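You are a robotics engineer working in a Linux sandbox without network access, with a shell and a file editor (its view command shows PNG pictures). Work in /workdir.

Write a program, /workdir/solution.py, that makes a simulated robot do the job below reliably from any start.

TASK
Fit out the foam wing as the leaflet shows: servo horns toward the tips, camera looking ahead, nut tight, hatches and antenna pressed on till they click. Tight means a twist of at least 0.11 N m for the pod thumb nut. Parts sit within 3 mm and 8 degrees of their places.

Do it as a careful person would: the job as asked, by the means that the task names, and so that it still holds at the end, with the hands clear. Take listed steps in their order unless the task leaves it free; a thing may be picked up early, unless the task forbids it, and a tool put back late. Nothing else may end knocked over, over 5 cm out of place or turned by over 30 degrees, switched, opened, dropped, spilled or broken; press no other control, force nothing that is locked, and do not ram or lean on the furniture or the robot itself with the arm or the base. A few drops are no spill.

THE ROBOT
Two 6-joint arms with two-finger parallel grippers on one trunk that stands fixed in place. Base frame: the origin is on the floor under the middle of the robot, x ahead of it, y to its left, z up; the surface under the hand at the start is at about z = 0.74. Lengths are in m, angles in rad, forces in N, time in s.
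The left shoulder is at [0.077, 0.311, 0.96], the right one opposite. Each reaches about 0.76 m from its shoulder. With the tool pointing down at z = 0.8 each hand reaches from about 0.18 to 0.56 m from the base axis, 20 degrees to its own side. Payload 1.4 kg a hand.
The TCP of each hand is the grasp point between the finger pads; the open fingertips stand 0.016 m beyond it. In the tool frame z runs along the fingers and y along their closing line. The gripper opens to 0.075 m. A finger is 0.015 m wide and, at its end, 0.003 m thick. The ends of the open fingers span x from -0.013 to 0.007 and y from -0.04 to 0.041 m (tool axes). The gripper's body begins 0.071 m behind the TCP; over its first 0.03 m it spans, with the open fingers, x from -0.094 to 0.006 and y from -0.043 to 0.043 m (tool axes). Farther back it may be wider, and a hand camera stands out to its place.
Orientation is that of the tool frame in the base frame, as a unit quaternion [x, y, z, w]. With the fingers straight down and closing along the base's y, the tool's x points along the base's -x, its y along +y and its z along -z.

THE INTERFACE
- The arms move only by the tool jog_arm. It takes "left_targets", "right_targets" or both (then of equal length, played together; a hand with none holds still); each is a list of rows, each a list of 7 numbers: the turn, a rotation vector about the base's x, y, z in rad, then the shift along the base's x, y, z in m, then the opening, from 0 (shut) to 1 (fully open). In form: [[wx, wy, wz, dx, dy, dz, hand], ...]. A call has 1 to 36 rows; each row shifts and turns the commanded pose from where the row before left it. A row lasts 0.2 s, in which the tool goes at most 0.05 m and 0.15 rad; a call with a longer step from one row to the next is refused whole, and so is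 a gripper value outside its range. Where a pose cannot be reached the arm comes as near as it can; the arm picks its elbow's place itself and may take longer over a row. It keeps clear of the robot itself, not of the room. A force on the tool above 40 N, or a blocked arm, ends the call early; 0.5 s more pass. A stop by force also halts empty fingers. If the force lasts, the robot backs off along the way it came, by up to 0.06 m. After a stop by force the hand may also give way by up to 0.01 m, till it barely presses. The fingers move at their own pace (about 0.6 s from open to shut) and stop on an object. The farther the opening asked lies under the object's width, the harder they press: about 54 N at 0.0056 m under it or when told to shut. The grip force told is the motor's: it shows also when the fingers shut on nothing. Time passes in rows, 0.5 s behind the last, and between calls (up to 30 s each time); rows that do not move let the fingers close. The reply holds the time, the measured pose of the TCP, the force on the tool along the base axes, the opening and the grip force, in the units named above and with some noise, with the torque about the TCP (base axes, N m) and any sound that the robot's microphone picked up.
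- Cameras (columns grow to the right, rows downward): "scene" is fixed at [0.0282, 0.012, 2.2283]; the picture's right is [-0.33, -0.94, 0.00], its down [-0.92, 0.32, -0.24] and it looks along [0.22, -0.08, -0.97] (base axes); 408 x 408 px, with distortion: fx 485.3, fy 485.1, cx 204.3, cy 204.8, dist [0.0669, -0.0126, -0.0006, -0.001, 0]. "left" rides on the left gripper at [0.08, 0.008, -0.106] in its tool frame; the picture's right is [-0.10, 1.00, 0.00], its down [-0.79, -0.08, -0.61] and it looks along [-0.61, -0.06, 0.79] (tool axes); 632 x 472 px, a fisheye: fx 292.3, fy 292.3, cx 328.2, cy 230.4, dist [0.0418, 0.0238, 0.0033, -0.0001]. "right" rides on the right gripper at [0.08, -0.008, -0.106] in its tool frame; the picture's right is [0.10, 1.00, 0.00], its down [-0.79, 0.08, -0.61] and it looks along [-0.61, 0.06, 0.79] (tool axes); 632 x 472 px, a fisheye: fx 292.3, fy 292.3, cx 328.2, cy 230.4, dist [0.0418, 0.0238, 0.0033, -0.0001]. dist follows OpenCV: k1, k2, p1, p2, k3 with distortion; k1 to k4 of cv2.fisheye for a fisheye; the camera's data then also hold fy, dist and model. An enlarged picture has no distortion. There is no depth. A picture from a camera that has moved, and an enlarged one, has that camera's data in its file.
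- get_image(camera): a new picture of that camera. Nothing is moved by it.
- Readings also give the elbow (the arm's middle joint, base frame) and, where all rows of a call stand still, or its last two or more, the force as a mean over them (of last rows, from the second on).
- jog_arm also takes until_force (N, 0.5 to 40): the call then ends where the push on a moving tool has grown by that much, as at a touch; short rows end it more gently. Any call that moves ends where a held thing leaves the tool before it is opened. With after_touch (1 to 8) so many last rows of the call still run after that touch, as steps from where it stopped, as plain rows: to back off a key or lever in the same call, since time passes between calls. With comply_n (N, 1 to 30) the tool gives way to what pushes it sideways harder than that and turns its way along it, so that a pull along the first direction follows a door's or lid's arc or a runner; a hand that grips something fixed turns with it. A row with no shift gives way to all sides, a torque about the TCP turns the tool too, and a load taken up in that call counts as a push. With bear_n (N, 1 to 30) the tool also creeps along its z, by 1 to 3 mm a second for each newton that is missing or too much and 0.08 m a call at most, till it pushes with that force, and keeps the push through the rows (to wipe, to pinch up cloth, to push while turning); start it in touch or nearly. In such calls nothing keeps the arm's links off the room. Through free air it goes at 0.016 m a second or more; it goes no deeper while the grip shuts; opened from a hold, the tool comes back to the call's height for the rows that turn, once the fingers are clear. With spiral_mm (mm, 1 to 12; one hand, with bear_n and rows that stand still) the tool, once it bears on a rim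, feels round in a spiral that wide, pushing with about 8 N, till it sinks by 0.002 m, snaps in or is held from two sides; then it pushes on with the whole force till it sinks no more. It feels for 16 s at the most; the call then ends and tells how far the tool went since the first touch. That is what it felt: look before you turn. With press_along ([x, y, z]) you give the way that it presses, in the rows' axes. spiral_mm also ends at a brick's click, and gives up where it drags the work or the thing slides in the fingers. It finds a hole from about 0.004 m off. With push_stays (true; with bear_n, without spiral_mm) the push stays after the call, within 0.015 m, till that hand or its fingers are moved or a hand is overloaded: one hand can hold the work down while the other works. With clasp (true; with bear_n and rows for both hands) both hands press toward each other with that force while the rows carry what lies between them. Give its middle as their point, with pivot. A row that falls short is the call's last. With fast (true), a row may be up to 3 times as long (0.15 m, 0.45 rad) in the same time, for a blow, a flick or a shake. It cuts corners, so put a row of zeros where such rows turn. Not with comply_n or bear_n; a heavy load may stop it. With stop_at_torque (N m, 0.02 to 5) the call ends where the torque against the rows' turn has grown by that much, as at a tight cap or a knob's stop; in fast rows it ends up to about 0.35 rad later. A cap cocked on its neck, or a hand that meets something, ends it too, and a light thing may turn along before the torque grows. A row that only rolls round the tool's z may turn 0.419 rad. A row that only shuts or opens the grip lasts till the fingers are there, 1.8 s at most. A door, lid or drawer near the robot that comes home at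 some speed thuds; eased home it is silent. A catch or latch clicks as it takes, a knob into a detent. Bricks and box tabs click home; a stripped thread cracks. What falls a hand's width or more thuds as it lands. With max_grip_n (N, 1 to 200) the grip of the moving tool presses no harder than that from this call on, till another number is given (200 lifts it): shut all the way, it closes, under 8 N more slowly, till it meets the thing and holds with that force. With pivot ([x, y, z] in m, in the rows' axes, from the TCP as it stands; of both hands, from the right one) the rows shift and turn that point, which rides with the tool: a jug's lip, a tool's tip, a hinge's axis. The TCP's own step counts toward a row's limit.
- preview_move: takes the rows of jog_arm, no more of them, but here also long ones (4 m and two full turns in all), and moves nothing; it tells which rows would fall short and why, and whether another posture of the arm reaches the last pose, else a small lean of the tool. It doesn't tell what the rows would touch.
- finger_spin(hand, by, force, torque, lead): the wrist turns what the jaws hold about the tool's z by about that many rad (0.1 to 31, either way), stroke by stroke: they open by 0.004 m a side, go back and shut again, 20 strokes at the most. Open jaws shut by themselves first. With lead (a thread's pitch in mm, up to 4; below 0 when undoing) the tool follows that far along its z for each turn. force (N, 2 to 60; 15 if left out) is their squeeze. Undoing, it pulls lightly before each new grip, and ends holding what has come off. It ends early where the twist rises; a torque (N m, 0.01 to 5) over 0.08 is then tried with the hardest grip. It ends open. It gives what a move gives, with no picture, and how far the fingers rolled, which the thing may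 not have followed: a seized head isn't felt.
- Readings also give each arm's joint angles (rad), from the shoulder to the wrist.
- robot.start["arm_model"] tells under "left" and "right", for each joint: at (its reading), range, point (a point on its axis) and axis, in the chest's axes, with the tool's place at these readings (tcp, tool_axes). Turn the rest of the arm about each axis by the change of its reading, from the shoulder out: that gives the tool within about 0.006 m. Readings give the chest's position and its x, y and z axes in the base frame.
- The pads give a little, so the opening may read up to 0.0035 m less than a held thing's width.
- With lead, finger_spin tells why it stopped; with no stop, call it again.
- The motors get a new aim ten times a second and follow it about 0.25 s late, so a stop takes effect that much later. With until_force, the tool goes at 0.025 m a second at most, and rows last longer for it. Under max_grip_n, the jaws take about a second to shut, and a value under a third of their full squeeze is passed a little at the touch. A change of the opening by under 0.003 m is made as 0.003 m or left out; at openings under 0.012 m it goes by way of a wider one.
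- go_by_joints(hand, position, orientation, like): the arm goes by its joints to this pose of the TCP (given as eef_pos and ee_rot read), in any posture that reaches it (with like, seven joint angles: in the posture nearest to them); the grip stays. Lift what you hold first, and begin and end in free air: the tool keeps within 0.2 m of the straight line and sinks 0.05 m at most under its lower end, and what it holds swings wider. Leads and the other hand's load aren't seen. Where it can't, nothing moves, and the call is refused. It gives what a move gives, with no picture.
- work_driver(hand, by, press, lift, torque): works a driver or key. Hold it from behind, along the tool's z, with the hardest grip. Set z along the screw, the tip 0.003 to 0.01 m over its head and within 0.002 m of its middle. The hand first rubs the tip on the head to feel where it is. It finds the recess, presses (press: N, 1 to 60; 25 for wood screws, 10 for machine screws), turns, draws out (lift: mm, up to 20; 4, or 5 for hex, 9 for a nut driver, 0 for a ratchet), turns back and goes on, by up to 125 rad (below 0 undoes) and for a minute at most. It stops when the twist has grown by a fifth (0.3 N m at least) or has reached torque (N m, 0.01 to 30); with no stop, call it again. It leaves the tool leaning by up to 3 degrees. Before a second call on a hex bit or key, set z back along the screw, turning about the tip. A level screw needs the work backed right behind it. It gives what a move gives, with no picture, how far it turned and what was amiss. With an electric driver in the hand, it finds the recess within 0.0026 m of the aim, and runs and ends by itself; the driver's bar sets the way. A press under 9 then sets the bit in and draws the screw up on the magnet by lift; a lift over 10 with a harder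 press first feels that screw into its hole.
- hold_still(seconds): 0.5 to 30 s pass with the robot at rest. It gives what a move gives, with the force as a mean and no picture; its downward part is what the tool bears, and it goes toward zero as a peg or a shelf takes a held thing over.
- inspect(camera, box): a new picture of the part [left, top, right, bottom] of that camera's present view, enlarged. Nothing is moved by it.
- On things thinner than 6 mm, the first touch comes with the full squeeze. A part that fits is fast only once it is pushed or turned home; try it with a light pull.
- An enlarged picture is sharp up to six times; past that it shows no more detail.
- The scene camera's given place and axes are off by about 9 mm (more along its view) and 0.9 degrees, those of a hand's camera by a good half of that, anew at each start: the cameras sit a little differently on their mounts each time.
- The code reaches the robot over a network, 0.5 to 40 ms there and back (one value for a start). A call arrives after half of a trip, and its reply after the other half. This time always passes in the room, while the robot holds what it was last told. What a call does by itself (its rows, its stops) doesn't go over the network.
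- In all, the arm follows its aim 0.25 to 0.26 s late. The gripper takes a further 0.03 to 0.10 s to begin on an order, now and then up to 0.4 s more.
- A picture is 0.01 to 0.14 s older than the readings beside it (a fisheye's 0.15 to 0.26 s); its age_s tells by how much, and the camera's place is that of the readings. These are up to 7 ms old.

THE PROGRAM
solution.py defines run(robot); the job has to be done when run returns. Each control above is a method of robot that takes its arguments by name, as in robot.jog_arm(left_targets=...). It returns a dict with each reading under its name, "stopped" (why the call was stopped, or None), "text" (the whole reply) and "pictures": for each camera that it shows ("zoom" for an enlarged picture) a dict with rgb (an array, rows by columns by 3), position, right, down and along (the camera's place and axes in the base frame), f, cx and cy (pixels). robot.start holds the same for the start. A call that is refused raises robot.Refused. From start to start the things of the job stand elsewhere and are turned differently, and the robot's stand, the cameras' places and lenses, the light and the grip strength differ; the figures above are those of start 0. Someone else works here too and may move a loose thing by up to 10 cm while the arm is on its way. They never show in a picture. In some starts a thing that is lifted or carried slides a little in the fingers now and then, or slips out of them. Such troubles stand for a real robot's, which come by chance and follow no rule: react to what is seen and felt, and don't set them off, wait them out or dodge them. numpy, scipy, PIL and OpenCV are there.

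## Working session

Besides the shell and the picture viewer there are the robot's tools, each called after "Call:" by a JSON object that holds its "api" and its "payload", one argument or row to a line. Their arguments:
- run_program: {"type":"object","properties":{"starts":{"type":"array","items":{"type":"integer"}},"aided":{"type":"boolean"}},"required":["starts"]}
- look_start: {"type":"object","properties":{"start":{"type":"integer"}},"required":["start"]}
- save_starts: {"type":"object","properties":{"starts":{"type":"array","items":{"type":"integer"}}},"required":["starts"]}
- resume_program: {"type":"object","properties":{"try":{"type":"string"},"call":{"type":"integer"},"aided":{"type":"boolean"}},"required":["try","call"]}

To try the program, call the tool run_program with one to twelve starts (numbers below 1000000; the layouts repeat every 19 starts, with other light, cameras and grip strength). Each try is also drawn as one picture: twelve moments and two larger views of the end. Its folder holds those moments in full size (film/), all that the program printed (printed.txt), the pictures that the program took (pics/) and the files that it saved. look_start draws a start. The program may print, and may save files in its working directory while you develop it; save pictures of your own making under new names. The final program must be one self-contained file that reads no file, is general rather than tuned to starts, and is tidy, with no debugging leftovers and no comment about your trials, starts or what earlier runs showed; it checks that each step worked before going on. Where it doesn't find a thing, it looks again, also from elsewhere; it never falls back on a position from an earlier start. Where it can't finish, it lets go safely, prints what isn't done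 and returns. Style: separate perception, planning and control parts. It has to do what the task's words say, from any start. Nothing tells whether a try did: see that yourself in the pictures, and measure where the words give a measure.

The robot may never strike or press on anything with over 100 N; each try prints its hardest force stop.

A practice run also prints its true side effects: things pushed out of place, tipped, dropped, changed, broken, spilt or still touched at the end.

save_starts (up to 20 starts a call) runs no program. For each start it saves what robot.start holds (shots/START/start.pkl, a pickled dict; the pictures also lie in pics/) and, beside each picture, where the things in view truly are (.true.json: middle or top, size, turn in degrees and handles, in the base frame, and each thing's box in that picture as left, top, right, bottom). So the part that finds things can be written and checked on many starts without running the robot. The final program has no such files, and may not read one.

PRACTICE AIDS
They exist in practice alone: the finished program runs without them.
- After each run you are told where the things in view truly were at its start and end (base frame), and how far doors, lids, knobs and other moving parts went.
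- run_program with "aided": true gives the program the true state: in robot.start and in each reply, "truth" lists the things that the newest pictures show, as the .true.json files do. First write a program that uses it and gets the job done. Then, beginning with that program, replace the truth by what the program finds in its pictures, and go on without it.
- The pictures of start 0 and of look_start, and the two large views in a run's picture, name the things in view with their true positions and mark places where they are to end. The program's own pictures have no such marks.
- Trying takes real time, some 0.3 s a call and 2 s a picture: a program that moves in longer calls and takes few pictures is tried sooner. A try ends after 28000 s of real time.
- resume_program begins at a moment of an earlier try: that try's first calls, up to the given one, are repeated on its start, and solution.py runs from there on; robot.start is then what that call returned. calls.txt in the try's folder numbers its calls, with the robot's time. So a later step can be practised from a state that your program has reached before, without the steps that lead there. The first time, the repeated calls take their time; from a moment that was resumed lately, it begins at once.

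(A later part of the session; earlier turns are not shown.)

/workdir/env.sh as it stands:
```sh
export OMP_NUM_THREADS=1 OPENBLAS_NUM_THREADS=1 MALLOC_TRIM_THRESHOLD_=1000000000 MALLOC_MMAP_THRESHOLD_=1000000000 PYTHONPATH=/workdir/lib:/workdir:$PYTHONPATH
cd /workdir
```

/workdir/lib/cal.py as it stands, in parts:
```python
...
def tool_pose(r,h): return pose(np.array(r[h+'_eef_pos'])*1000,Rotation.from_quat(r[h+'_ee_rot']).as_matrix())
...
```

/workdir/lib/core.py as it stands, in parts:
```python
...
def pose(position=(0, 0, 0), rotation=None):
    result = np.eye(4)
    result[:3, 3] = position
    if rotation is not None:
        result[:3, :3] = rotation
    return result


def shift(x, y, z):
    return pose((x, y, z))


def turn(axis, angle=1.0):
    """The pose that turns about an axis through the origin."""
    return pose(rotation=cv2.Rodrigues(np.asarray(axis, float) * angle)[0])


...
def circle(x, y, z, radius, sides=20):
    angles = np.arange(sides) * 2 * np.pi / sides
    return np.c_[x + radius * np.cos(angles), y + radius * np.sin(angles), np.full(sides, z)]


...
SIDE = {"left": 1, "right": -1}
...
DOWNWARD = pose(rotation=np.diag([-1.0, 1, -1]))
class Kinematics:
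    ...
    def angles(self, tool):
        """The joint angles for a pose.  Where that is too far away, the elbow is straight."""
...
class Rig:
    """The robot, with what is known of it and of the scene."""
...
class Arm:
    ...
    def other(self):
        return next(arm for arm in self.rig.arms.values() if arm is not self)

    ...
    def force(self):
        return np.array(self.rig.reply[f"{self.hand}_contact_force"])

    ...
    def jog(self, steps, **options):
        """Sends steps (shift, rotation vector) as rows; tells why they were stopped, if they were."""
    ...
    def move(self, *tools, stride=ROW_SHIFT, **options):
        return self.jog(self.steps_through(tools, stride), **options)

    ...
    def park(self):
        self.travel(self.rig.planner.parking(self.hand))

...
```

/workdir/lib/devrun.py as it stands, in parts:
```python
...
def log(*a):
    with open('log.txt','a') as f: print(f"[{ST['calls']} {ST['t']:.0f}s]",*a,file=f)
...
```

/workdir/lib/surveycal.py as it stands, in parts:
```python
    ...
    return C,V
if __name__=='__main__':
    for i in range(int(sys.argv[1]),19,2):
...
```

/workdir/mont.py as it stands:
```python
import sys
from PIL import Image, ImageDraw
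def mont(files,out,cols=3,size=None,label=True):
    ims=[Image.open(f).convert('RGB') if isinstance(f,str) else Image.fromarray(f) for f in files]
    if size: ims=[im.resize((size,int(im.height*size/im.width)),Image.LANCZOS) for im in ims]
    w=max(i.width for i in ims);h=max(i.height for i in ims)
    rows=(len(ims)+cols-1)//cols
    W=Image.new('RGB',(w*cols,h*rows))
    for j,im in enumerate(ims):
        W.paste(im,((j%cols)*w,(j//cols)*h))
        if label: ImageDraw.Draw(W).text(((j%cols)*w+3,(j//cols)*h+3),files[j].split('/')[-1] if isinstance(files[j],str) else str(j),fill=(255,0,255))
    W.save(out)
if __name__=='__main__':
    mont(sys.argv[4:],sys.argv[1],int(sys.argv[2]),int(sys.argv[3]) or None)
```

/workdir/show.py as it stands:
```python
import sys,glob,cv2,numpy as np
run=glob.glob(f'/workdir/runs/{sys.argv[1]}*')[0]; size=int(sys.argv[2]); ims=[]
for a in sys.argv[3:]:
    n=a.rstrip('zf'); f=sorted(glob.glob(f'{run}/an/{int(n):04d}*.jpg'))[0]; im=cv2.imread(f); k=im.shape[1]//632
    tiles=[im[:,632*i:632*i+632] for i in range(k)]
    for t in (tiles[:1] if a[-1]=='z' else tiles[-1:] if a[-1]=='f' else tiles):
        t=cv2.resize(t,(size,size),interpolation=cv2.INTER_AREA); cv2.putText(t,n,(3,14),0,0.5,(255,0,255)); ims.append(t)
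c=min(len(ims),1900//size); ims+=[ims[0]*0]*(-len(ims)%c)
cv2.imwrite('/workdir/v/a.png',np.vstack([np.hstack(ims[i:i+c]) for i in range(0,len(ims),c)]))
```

View /workdir/v/a.png

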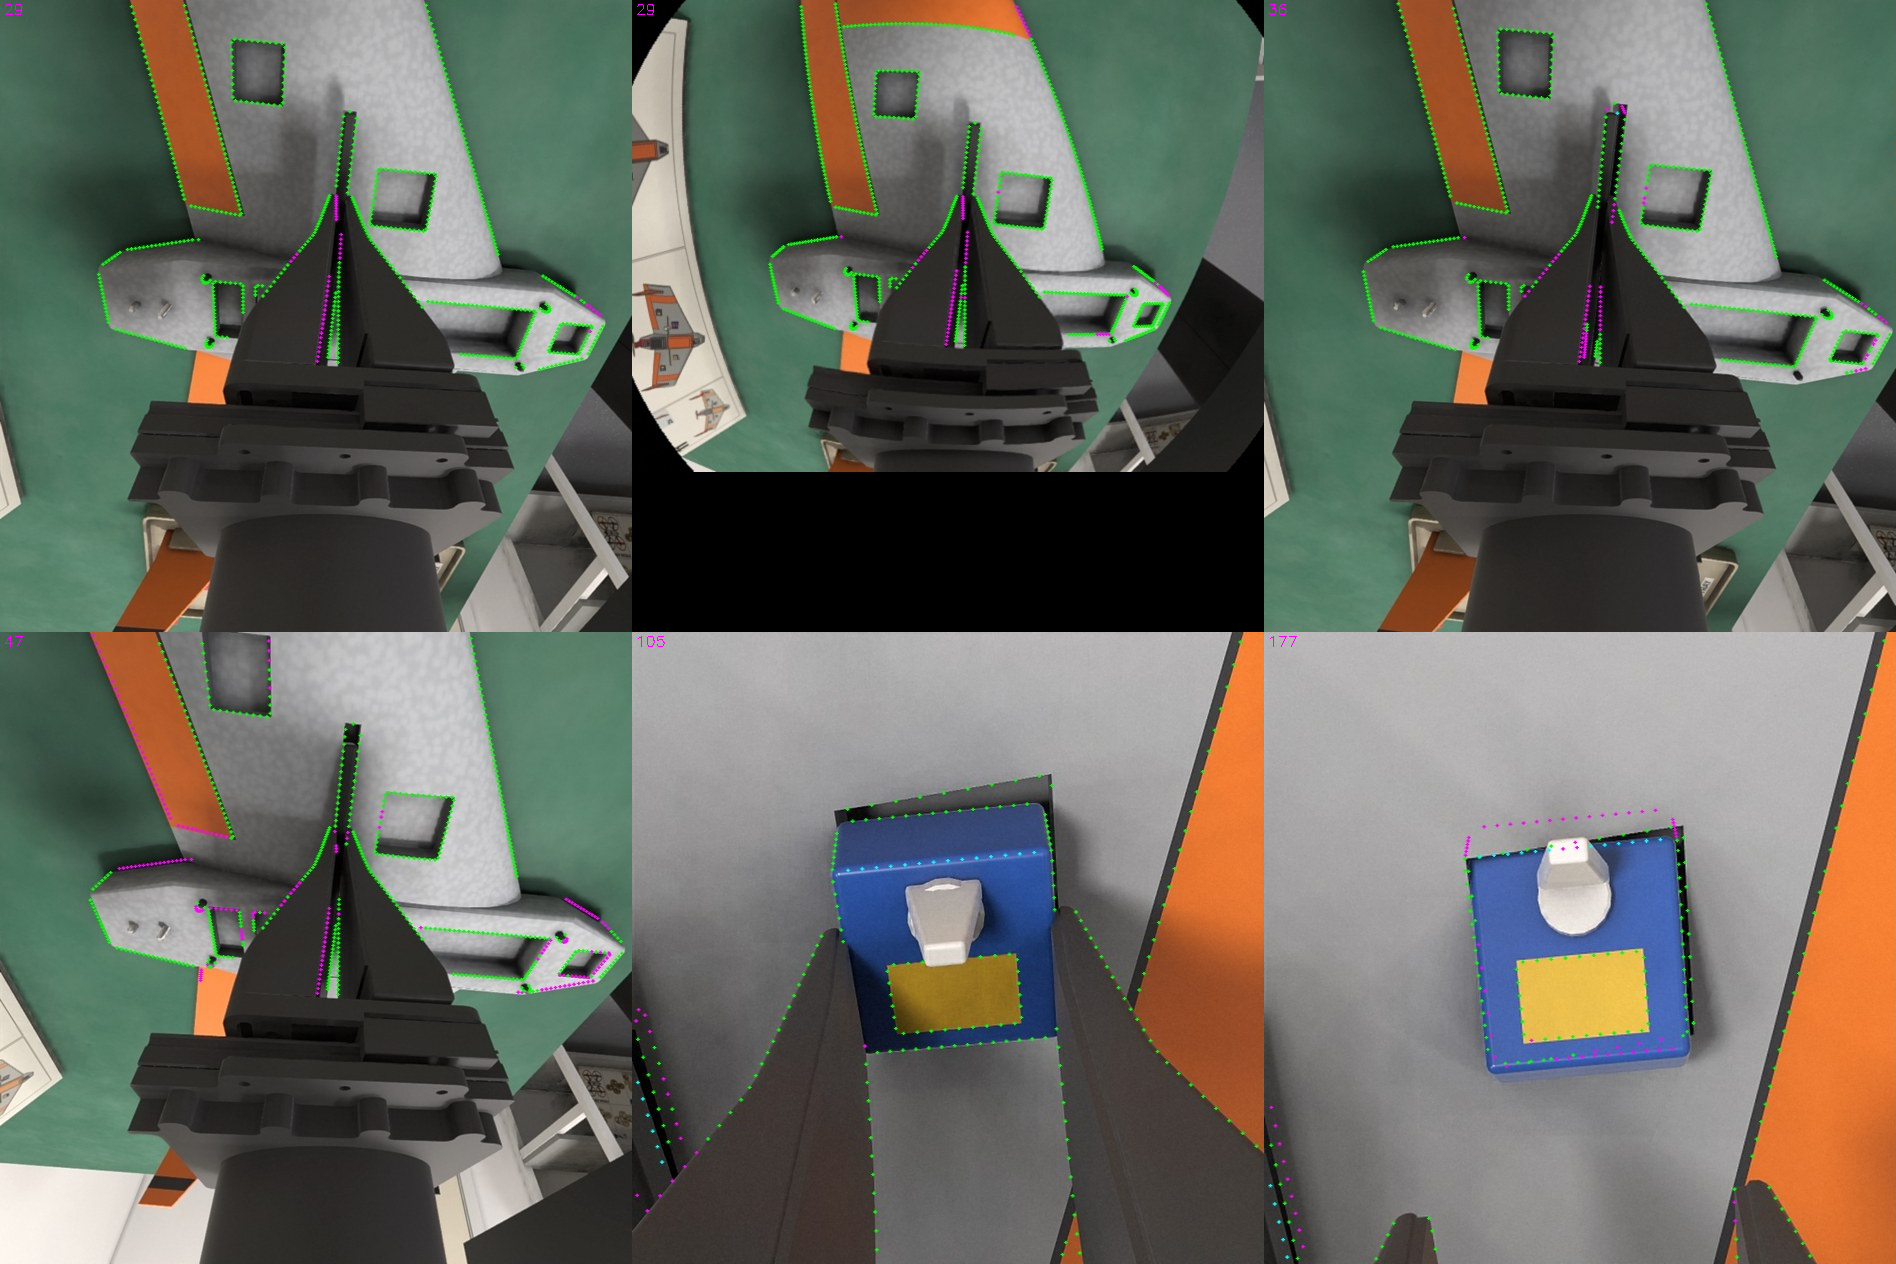

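```bash
cd /workdir; source env.sh
cat > solution.py <<'E'
import sys; sys.path[:0]=['/workdir/lib','/workdir']
import os; os.environ['OMP_NUM_THREADS']=os.environ['OPENBLAS_NUM_THREADS']='1'
from devrun import *
@guarded
def run(robot):
    rig=Rig(robot); rng=np.random.default_rng(int(robot.start['left_eef_pos'][0]*1e4)); data=[]
    h='left' if robot.start['left_eef_pos'][1]>0.44 else 'right'; arm=rig.arms[h]; sg=SIDE[h]
    arm.other.park(); orig=rig.call
    def call(c,**k):
        r=orig(c,**k); data.append((tag,np.array(k.get(h+'_targets',[[0]*7])),{x:y for x,y in r.items() if x not in('text','pictures','truth')})); return r
    rig.call=call; tag='start'; data.append((tag,np.zeros((1,7)),{x:y for x,y in robot.start.items() if x not in('text','pictures','truth')}))
    for p,ang in (((450,sg*20,850),-sg*0.6),((300,sg*170,850),0.8)):
        tag='go'; arm.move(shift(*p)@turn(Z,ang)@DOWNWARD)
        K=rig.calibration.kinematics[h]
        tag='zero'
        for k in range(3): arm.jog([np.zeros(6)])
        tag='wait'; rig.call('hold_still',seconds=1.0)
        for k in range(3):
            tag='down'; arm.jog([[0,0,-3,0,0,0]]*5)
            for j in range(3): tag='creep'; arm.jog([[0,0,-1.5,0,0,0]])
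            tag='up'; arm.jog([[0,0,6.5,0,0,0]]*3)
        tag='rand'; off=np.zeros(6)
        for k in range(45):
            new=rng.normal(size=6)*np.array([3,3,4,.005,.005,.005])*rng.choice([0.4,1,2]); arm.jog([new-off]); off=new
    pickle.dump((h,K,data),open('data.pkl','wb'))
E
```

```text
(no output)
```

Call:
{"api": "run_program", "payload": {
  "starts": [0,2],
  "aided": true
}}

```text
start 0: the program ran to its end; ended at 110 s after 131 calls; force stops 0; side effects: none; picture: runs/014_start0/film.png
truly, at the start (base frame, m): foam wing middle [0.391, -0.112, 0.758], turned -89.0 degrees; carbon spar middle [0.407, -0.394, 0.75], turned -2.0 degrees; wing battery middle [0.314, 0.284, 0.756], turned -93.0 degrees; radio receiver middle [0.283, 0.213, 0.751], turned 99.0 degrees; autopilot module middle [0.394, 0.28, 0.752], turned -93.0 degrees; motor driver middle [0.335, 0.223, 0.751], turned -93.0 degrees; wing camera middle [0.449, 0.215, 0.757], turned -93.0 degrees; satellite receiver middle [0.391, 0.218, 0.752], turned -93.0 degrees; video transmitter middle [0.452, 0.277, 0.755], turned -93.0 degrees; servo middle [0.293, 0.171, 0.756], turned -93.0 degrees; servo middle [0.349, 0.168, 0.756], turned -93.0 degrees; wing fin middle [0.424, 0.167, 0.783], turned -93.0 degrees; wing fin middle [0.505, 0.162, 0.783], turned -93.0 degrees; motor pod middle [0.505, 0.244, 0.759], turned -93.0 degrees; nose hatch middle [0.335, -0.452, 0.753], turned -92.0 degrees; tail hatch middle [0.462, -0.457, 0.752], turned -92.0 degrees
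truly, at the end (base frame, m): foam wing middle [0.391, -0.112, 0.758], turned -89.0 degrees; carbon spar middle [0.407, -0.394, 0.75], turned -2.0 degrees; wing battery middle [0.314, 0.284, 0.756], turned -93.0 degrees; radio receiver middle [0.283, 0.213, 0.751], turned 99.0 degrees; autopilot module middle [0.394, 0.28, 0.752], turned -93.0 degrees; motor driver middle [0.335, 0.223, 0.751], turned -93.0 degrees; wing camera middle [0.449, 0.215, 0.757], turned -93.0 degrees; satellite receiver middle [0.391, 0.218, 0.752], turned -93.0 degrees; video transmitter middle [0.452, 0.277, 0.755], turned -93.0 degrees; servo middle [0.293, 0.171, 0.756], turned -93.0 degrees; servo middle [0.349, 0.168, 0.756], turned -93.0 degrees; wing fin middle [0.424, 0.167, 0.783], turned -93.0 degrees; wing fin middle [0.505, 0.162, 0.783], turned -93.0 degrees; motor pod middle [0.505, 0.244, 0.759], turned -93.0 degrees; nose hatch middle [0.335, -0.452, 0.753], turned -92.0 degrees; tail hatch middle [0.462, -0.457, 0.752], turned -92.0 degrees

start 2: the program ran to its end; ended at 108 s after 131 calls; force stops 0; side effects: none; picture: runs/014_start2/film.png
truly, at the start (base frame, m): foam wing middle [0.433, -0.173, 0.758], turned -85.0 degrees; carbon spar middle [0.452, -0.452, 0.75], turned 0.0 degrees; wing battery middle [0.356, 0.22, 0.756], turned -90.0 degrees; radio receiver middle [0.336, 0.16, 0.751], turned -90.0 degrees; autopilot module middle [0.436, 0.22, 0.752], turned -90.0 degrees; motor driver middle [0.38, 0.16, 0.751], turned -90.0 degrees; wing camera middle [0.483, 0.162, 0.757], turned 176.0 degrees; satellite receiver middle [0.421, 0.169, 0.752], turned 163.0 degrees; video transmitter middle [0.494, 0.22, 0.755],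 turned -90.0 degrees; servo middle [0.34, 0.106, 0.756], turned -90.0 degrees; servo middle [0.396, 0.106, 0.756], turned -90.0 degrees; wing fin middle [0.471, 0.108, 0.783], turned -90.0 degrees; wing fin middle [0.553, 0.108, 0.783], turned -90.0 degrees; motor pod middle [0.548, 0.19, 0.759], turned -90.0 degrees; nose hatch middle [0.382, -0.512, 0.753], turned -90.0 degrees; tail hatch middle [0.492, -0.512, 0.752], turned 68.0 degrees
truly, at the end (base frame, m): foam wing middle [0.433, -0.173, 0.758], turned -85.0 degrees; carbon spar middle [0.452, -0.452, 0.75], turned 0.0 degrees; wing battery middle [0.356, 0.22, 0.756], turned -90.0 degrees; radio receiver middle [0.336, 0.16, 0.751], turned -90.0 degrees; autopilot module middle [0.436, 0.22, 0.752], turned -90.0 degrees; motor driver middle [0.38, 0.16, 0.751], turned -90.0 degrees; wing camera middle [0.483, 0.162, 0.757], turned 176.0 degrees; satellite receiver middle [0.421, 0.169, 0.752], turned 163.0 degrees; video transmitter middle [0.494, 0.22, 0.755], turned -90.0 degrees; servo middle [0.34, 0.106, 0.756], turned -90.0 degrees; servo middle [0.396, 0.106, 0.756], turned -90.0 degrees; wing fin middle [0.471, 0.108, 0.783], turned -90.0 degrees; wing fin middle [0.553, 0.108, 0.783], turned -90.0 degrees; motor pod middle [0.548, 0.19, 0.759], turned -90.0 degrees; nose hatch middle [0.382, -0.512, 0.753], turned -90.0 degrees; tail hatch middle [0.492, -0.512, 0.752], turned 68.0 degrees
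```

```bash
cd /workdir; source env.sh; cat > t7.py <<'E'
from cal import *
def load(f):
    h,K,data=pickle.load(open(f,'rb')); cmd=tool_pose(data[0][2],h); out=[]
    for tag,rows,r in data:
        for row in rows: cmd=pose(cmd[:3,3]+row[3:6]*1000,(turn(row[:3])@cmd)[:3,:3])
        out.append((tag,K.angles(cmd),K.angles(tool_pose(r,h)),cmd,tool_pose(r,h),r[h+'_contact_force']))
    return K,out
if __name__=='__main__':
    W,H=1500,170; im=np.full((H*12,W,3),255,np.uint8)
    for n,f in enumerate(('runs/014_start0/data.pkl','runs/014_start2/data.pkl')):
        K,D=load(f)
        for j in range(6):
            y0=H*(6*n+j)+H//2; cv2.line(im,(0,y0),(W,y0),(200,200,200))
            for k in range(1,len(D)):
                lag=(D[k][1][j]-D[k][2][j])*1000; mv=(D[k][2][j]-D[k-1][2][j])*1000; dc=(D[k][1][j]-D[k-1][1][j])*1000; x=10+k*11
                col=(0,0,255) if mv>1 else (255,0,0) if mv<-1 else (0,160,0)
                cv2.circle(im,(x,int(y0-lag*6)),3,col,-1)
                if j==0 and D[k][0]!=D[k-1][0]: cv2.putText(im,D[k][0][0],(x-3,y0-H//2+12),0,0.4,(0,0,0))
            cv2.putText(im,f'j{j} +-10mrad',(0,y0-62),0,0.4,(0,0,0)); cv2.line(im,(0,y0-60),(W,y0-60),(235,235,235)); cv2.line(im,(0,y0+60),(W,y0+60),(235,235,235))
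    cv2.imwrite('v/a.png',np.hstack([im[:H*6],im[H*6:]])[:, :3000][:, ::1] if 0 else im)
E
python3 t7.py
```

```text
(no output)
```

View /workdir/v/a.png

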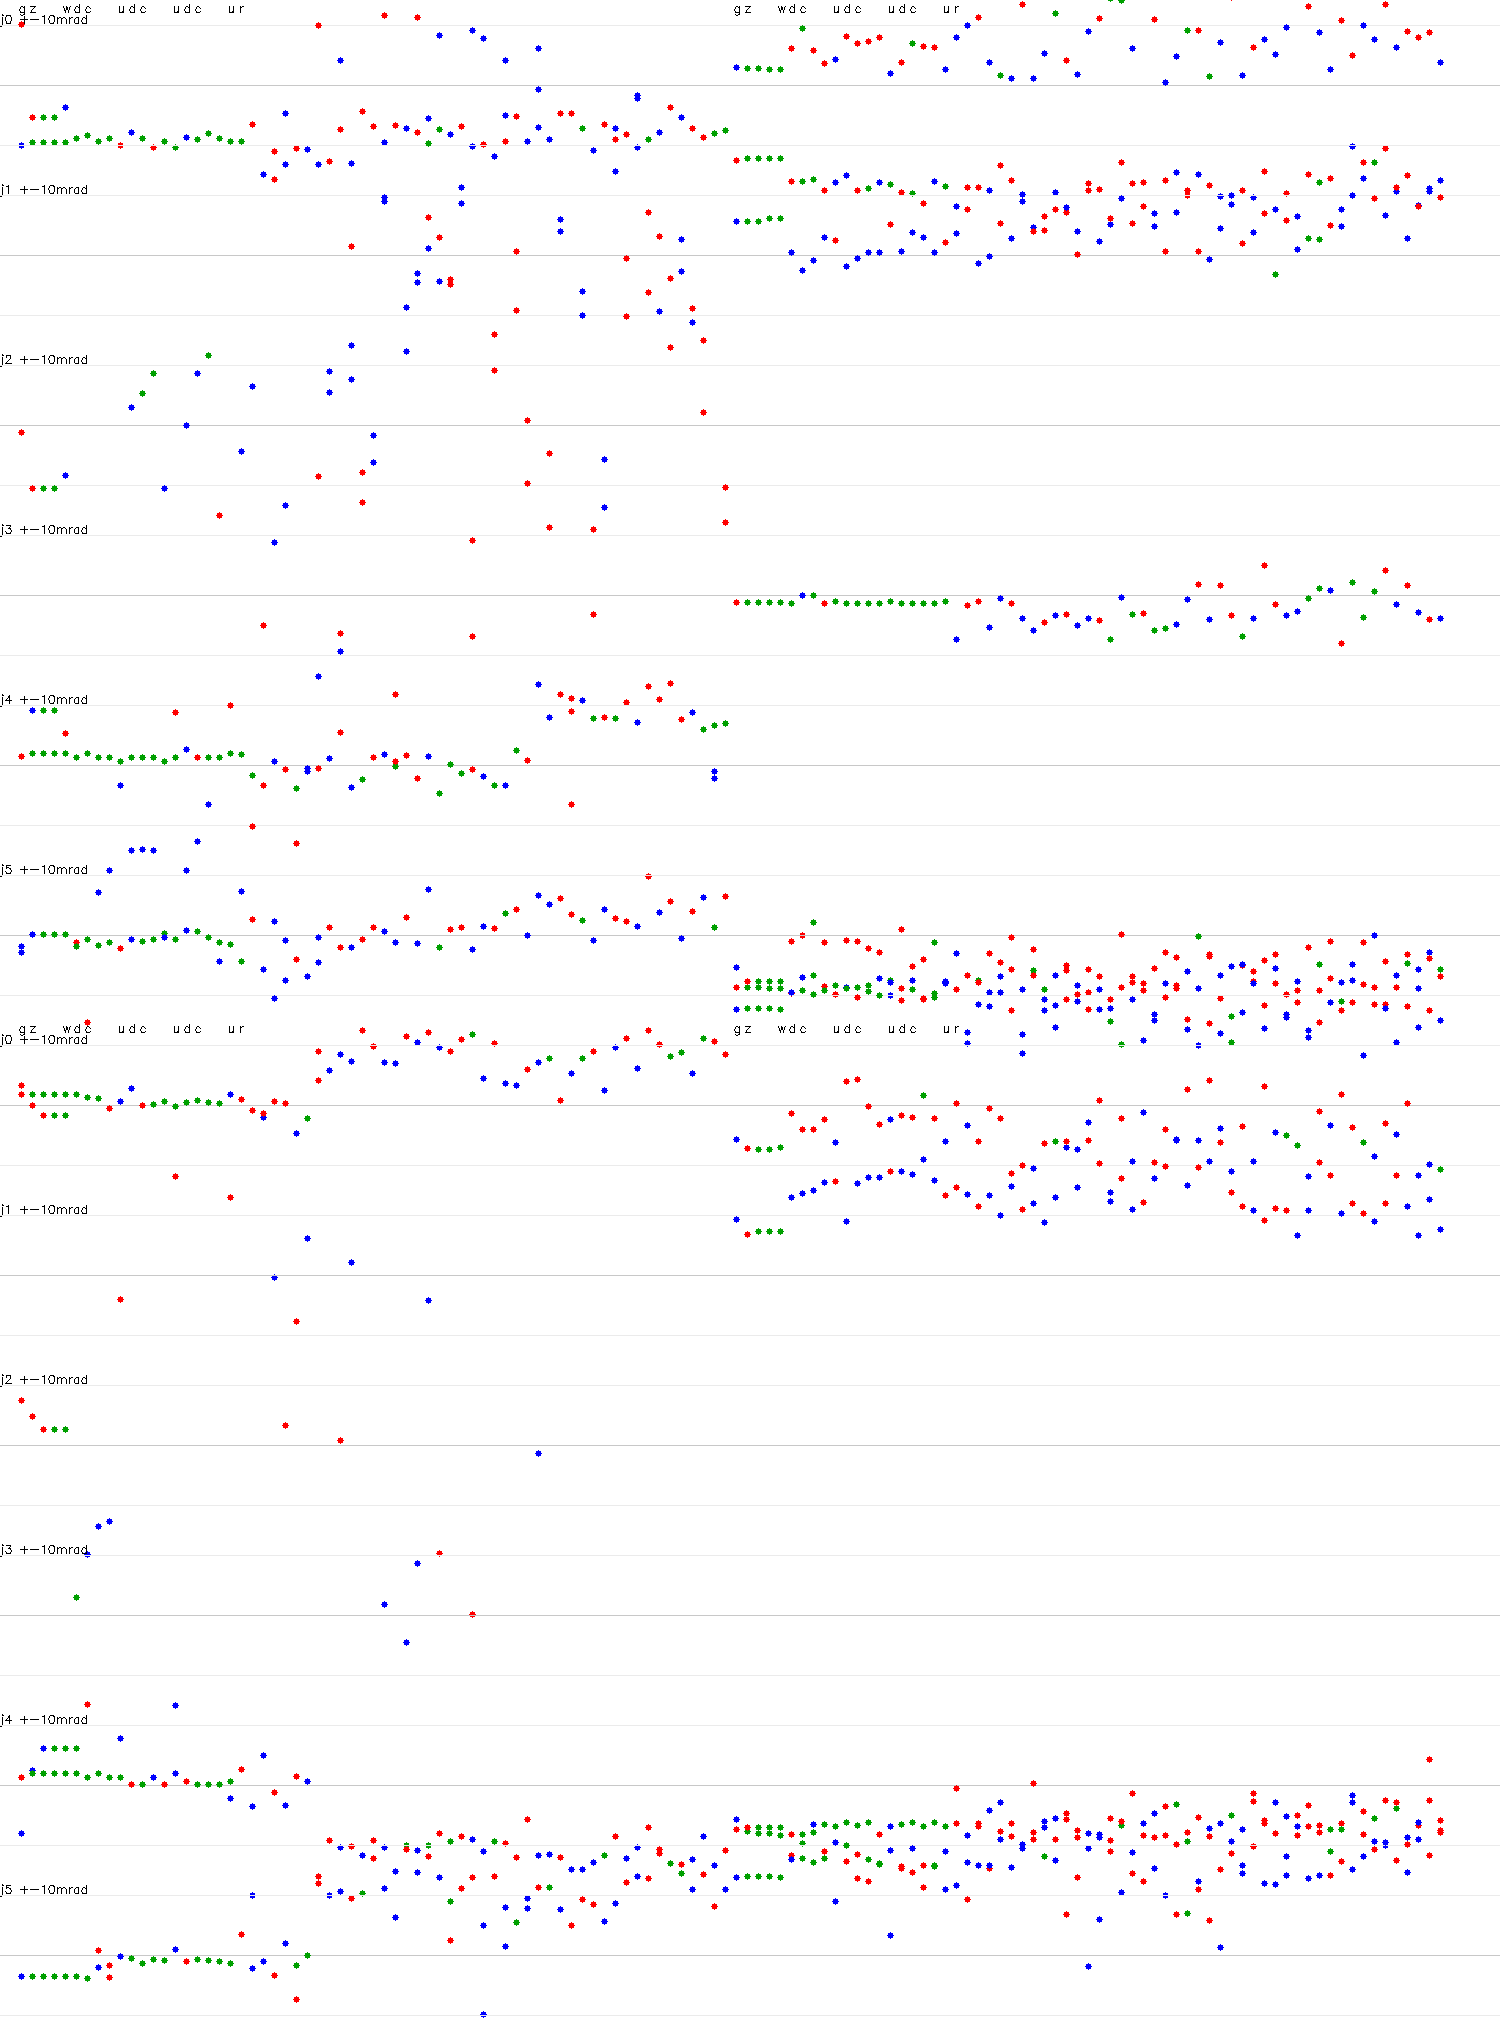

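```bash
cd /workdir; source env.sh; wc -l src/*.py lib/*.py; cat solution.py; cat t7.py
```

```text
   101 src/a_base.py
   160 src/b_shapes.py
   326 src/c_catalogue.py
   201 src/d_fit.py
   258 src/e_search.py
   120 src/f_calibration.py
   172 src/g_scene.py
   156 src/h_arm.py
   290 src/i_plan.py
   141 src/j_arm.py
   154 src/k_job.py
    93 lib/cal.py
  2079 lib/core.py
    53 lib/dev.py
    74 lib/devrun.py
    36 lib/fingercal.py
    23 lib/kinfit.py
    32 lib/partcal.py
    30 lib/partcal2.py
    33 lib/partcal3.py
    82 lib/sfm.py
    31 lib/surveycal.py
    38 lib/truthscene.py
    47 lib/wingcal.py
  4730 total
import sys; sys.path[:0]=['/workdir/lib','/workdir']
import os; os.environ['OMP_NUM_THREADS']=os.environ['OPENBLAS_NUM_THREADS']='1'
from devrun import *
@guarded
def run(robot):
    rig=Rig(robot); rng=np.random.default_rng(int(robot.start['left_eef_pos'][0]*1e4)); data=[]
    h='left' if robot.start['left_eef_pos'][1]>0.44 else 'right'; arm=rig.arms[h]; sg=SIDE[h]
    arm.other.park(); orig=rig.call
    def call(c,**k):
        r=orig(c,**k); data.append((tag,np.array(k.get(h+'_targets',[[0]*7])),{x:y for x,y in r.items() if x not in('text','pictures','truth')})); return r
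    rig.call=call; tag='start'; data.append((tag,np.zeros((1,7)),{x:y for x,y in robot.start.items() if x not in('text','pictures','truth')}))
    for p,ang in (((450,sg*20,850),-sg*0.6),((300,sg*170,850),0.8)):
        tag='go'; arm.move(shift(*p)@turn(Z,ang)@DOWNWARD)
        K=rig.calibration.kinematics[h]
        tag='zero'
        for k in range(3): arm.jog([np.zeros(6)])
        tag='wait'; rig.call('hold_still',seconds=1.0)
        for k in range(3):
            tag='down'; arm.jog([[0,0,-3,0,0,0]]*5)
            for j in range(3): tag='creep'; arm.jog([[0,0,-1.5,0,0,0]])
            tag='up'; arm.jog([[0,0,6.5,0,0,0]]*3)
        tag='rand'; off=np.zeros(6)
        for k in range(45):
            new=rng.normal(size=6)*np.array([3,3,4,.005,.005,.005])*rng.choice([0.4,1,2]); arm.jog([new-off]); off=new
    pickle.dump((h,K,data),open('data.pkl','wb'))
from cal import *
def load(f):
    h,K,data=pickle.load(open(f,'rb')); cmd=tool_pose(data[0][2],h); out=[]
    for tag,rows,r in data:
        for row in rows: cmd=pose(cmd[:3,3]+row[3:6]*1000,(turn(row[:3])@cmd)[:3,:3])
        out.append((tag,K.angles(cmd),K.angles(tool_pose(r,h)),cmd,tool_pose(r,h),r[h+'_contact_force']))
    return K,out
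if __name__=='__main__':
    W,H=1500,170; im=np.full((H*12,W,3),255,np.uint8)
    for n,f in enumerate(('runs/014_start0/data.pkl','runs/014_start2/data.pkl')):
        K,D=load(f)
        for j in range(6):
            y0=H*(6*n+j)+H//2; cv2.line(im,(0,y0),(W,y0),(200,200,200))
            for k in range(1,len(D)):
                lag=(D[k][1][j]-D[k][2][j])*1000; mv=(D[k][2][j]-D[k-1][2][j])*1000; dc=(D[k][1][j]-D[k-1][1][j])*1000; x=10+k*11
                col=(0,0,255) if mv>1 else (255,0,0) if mv<-1 else (0,160,0)
                cv2.circle(im,(x,int(y0-lag*6)),3,col,-1)
                if j==0 and D[k][0]!=D[k-1][0]: cv2.putText(im,D[k][0][0],(x-3,y0-H//2+12),0,0.4,(0,0,0))
            cv2.putText(im,f'j{j} +-10mrad',(0,y0-62),0,0.4,(0,0,0)); cv2.line(im,(0,y0-60),(W,y0-60),(235,235,235)); cv2.line(im,(0,y0+60),(W,y0+60),(235,235,235))
    cv2.imwrite('v/a.png',np.hstack([im[:H*6],im[H*6:]])[:, :3000][:, ::1] if 0 else im)
```

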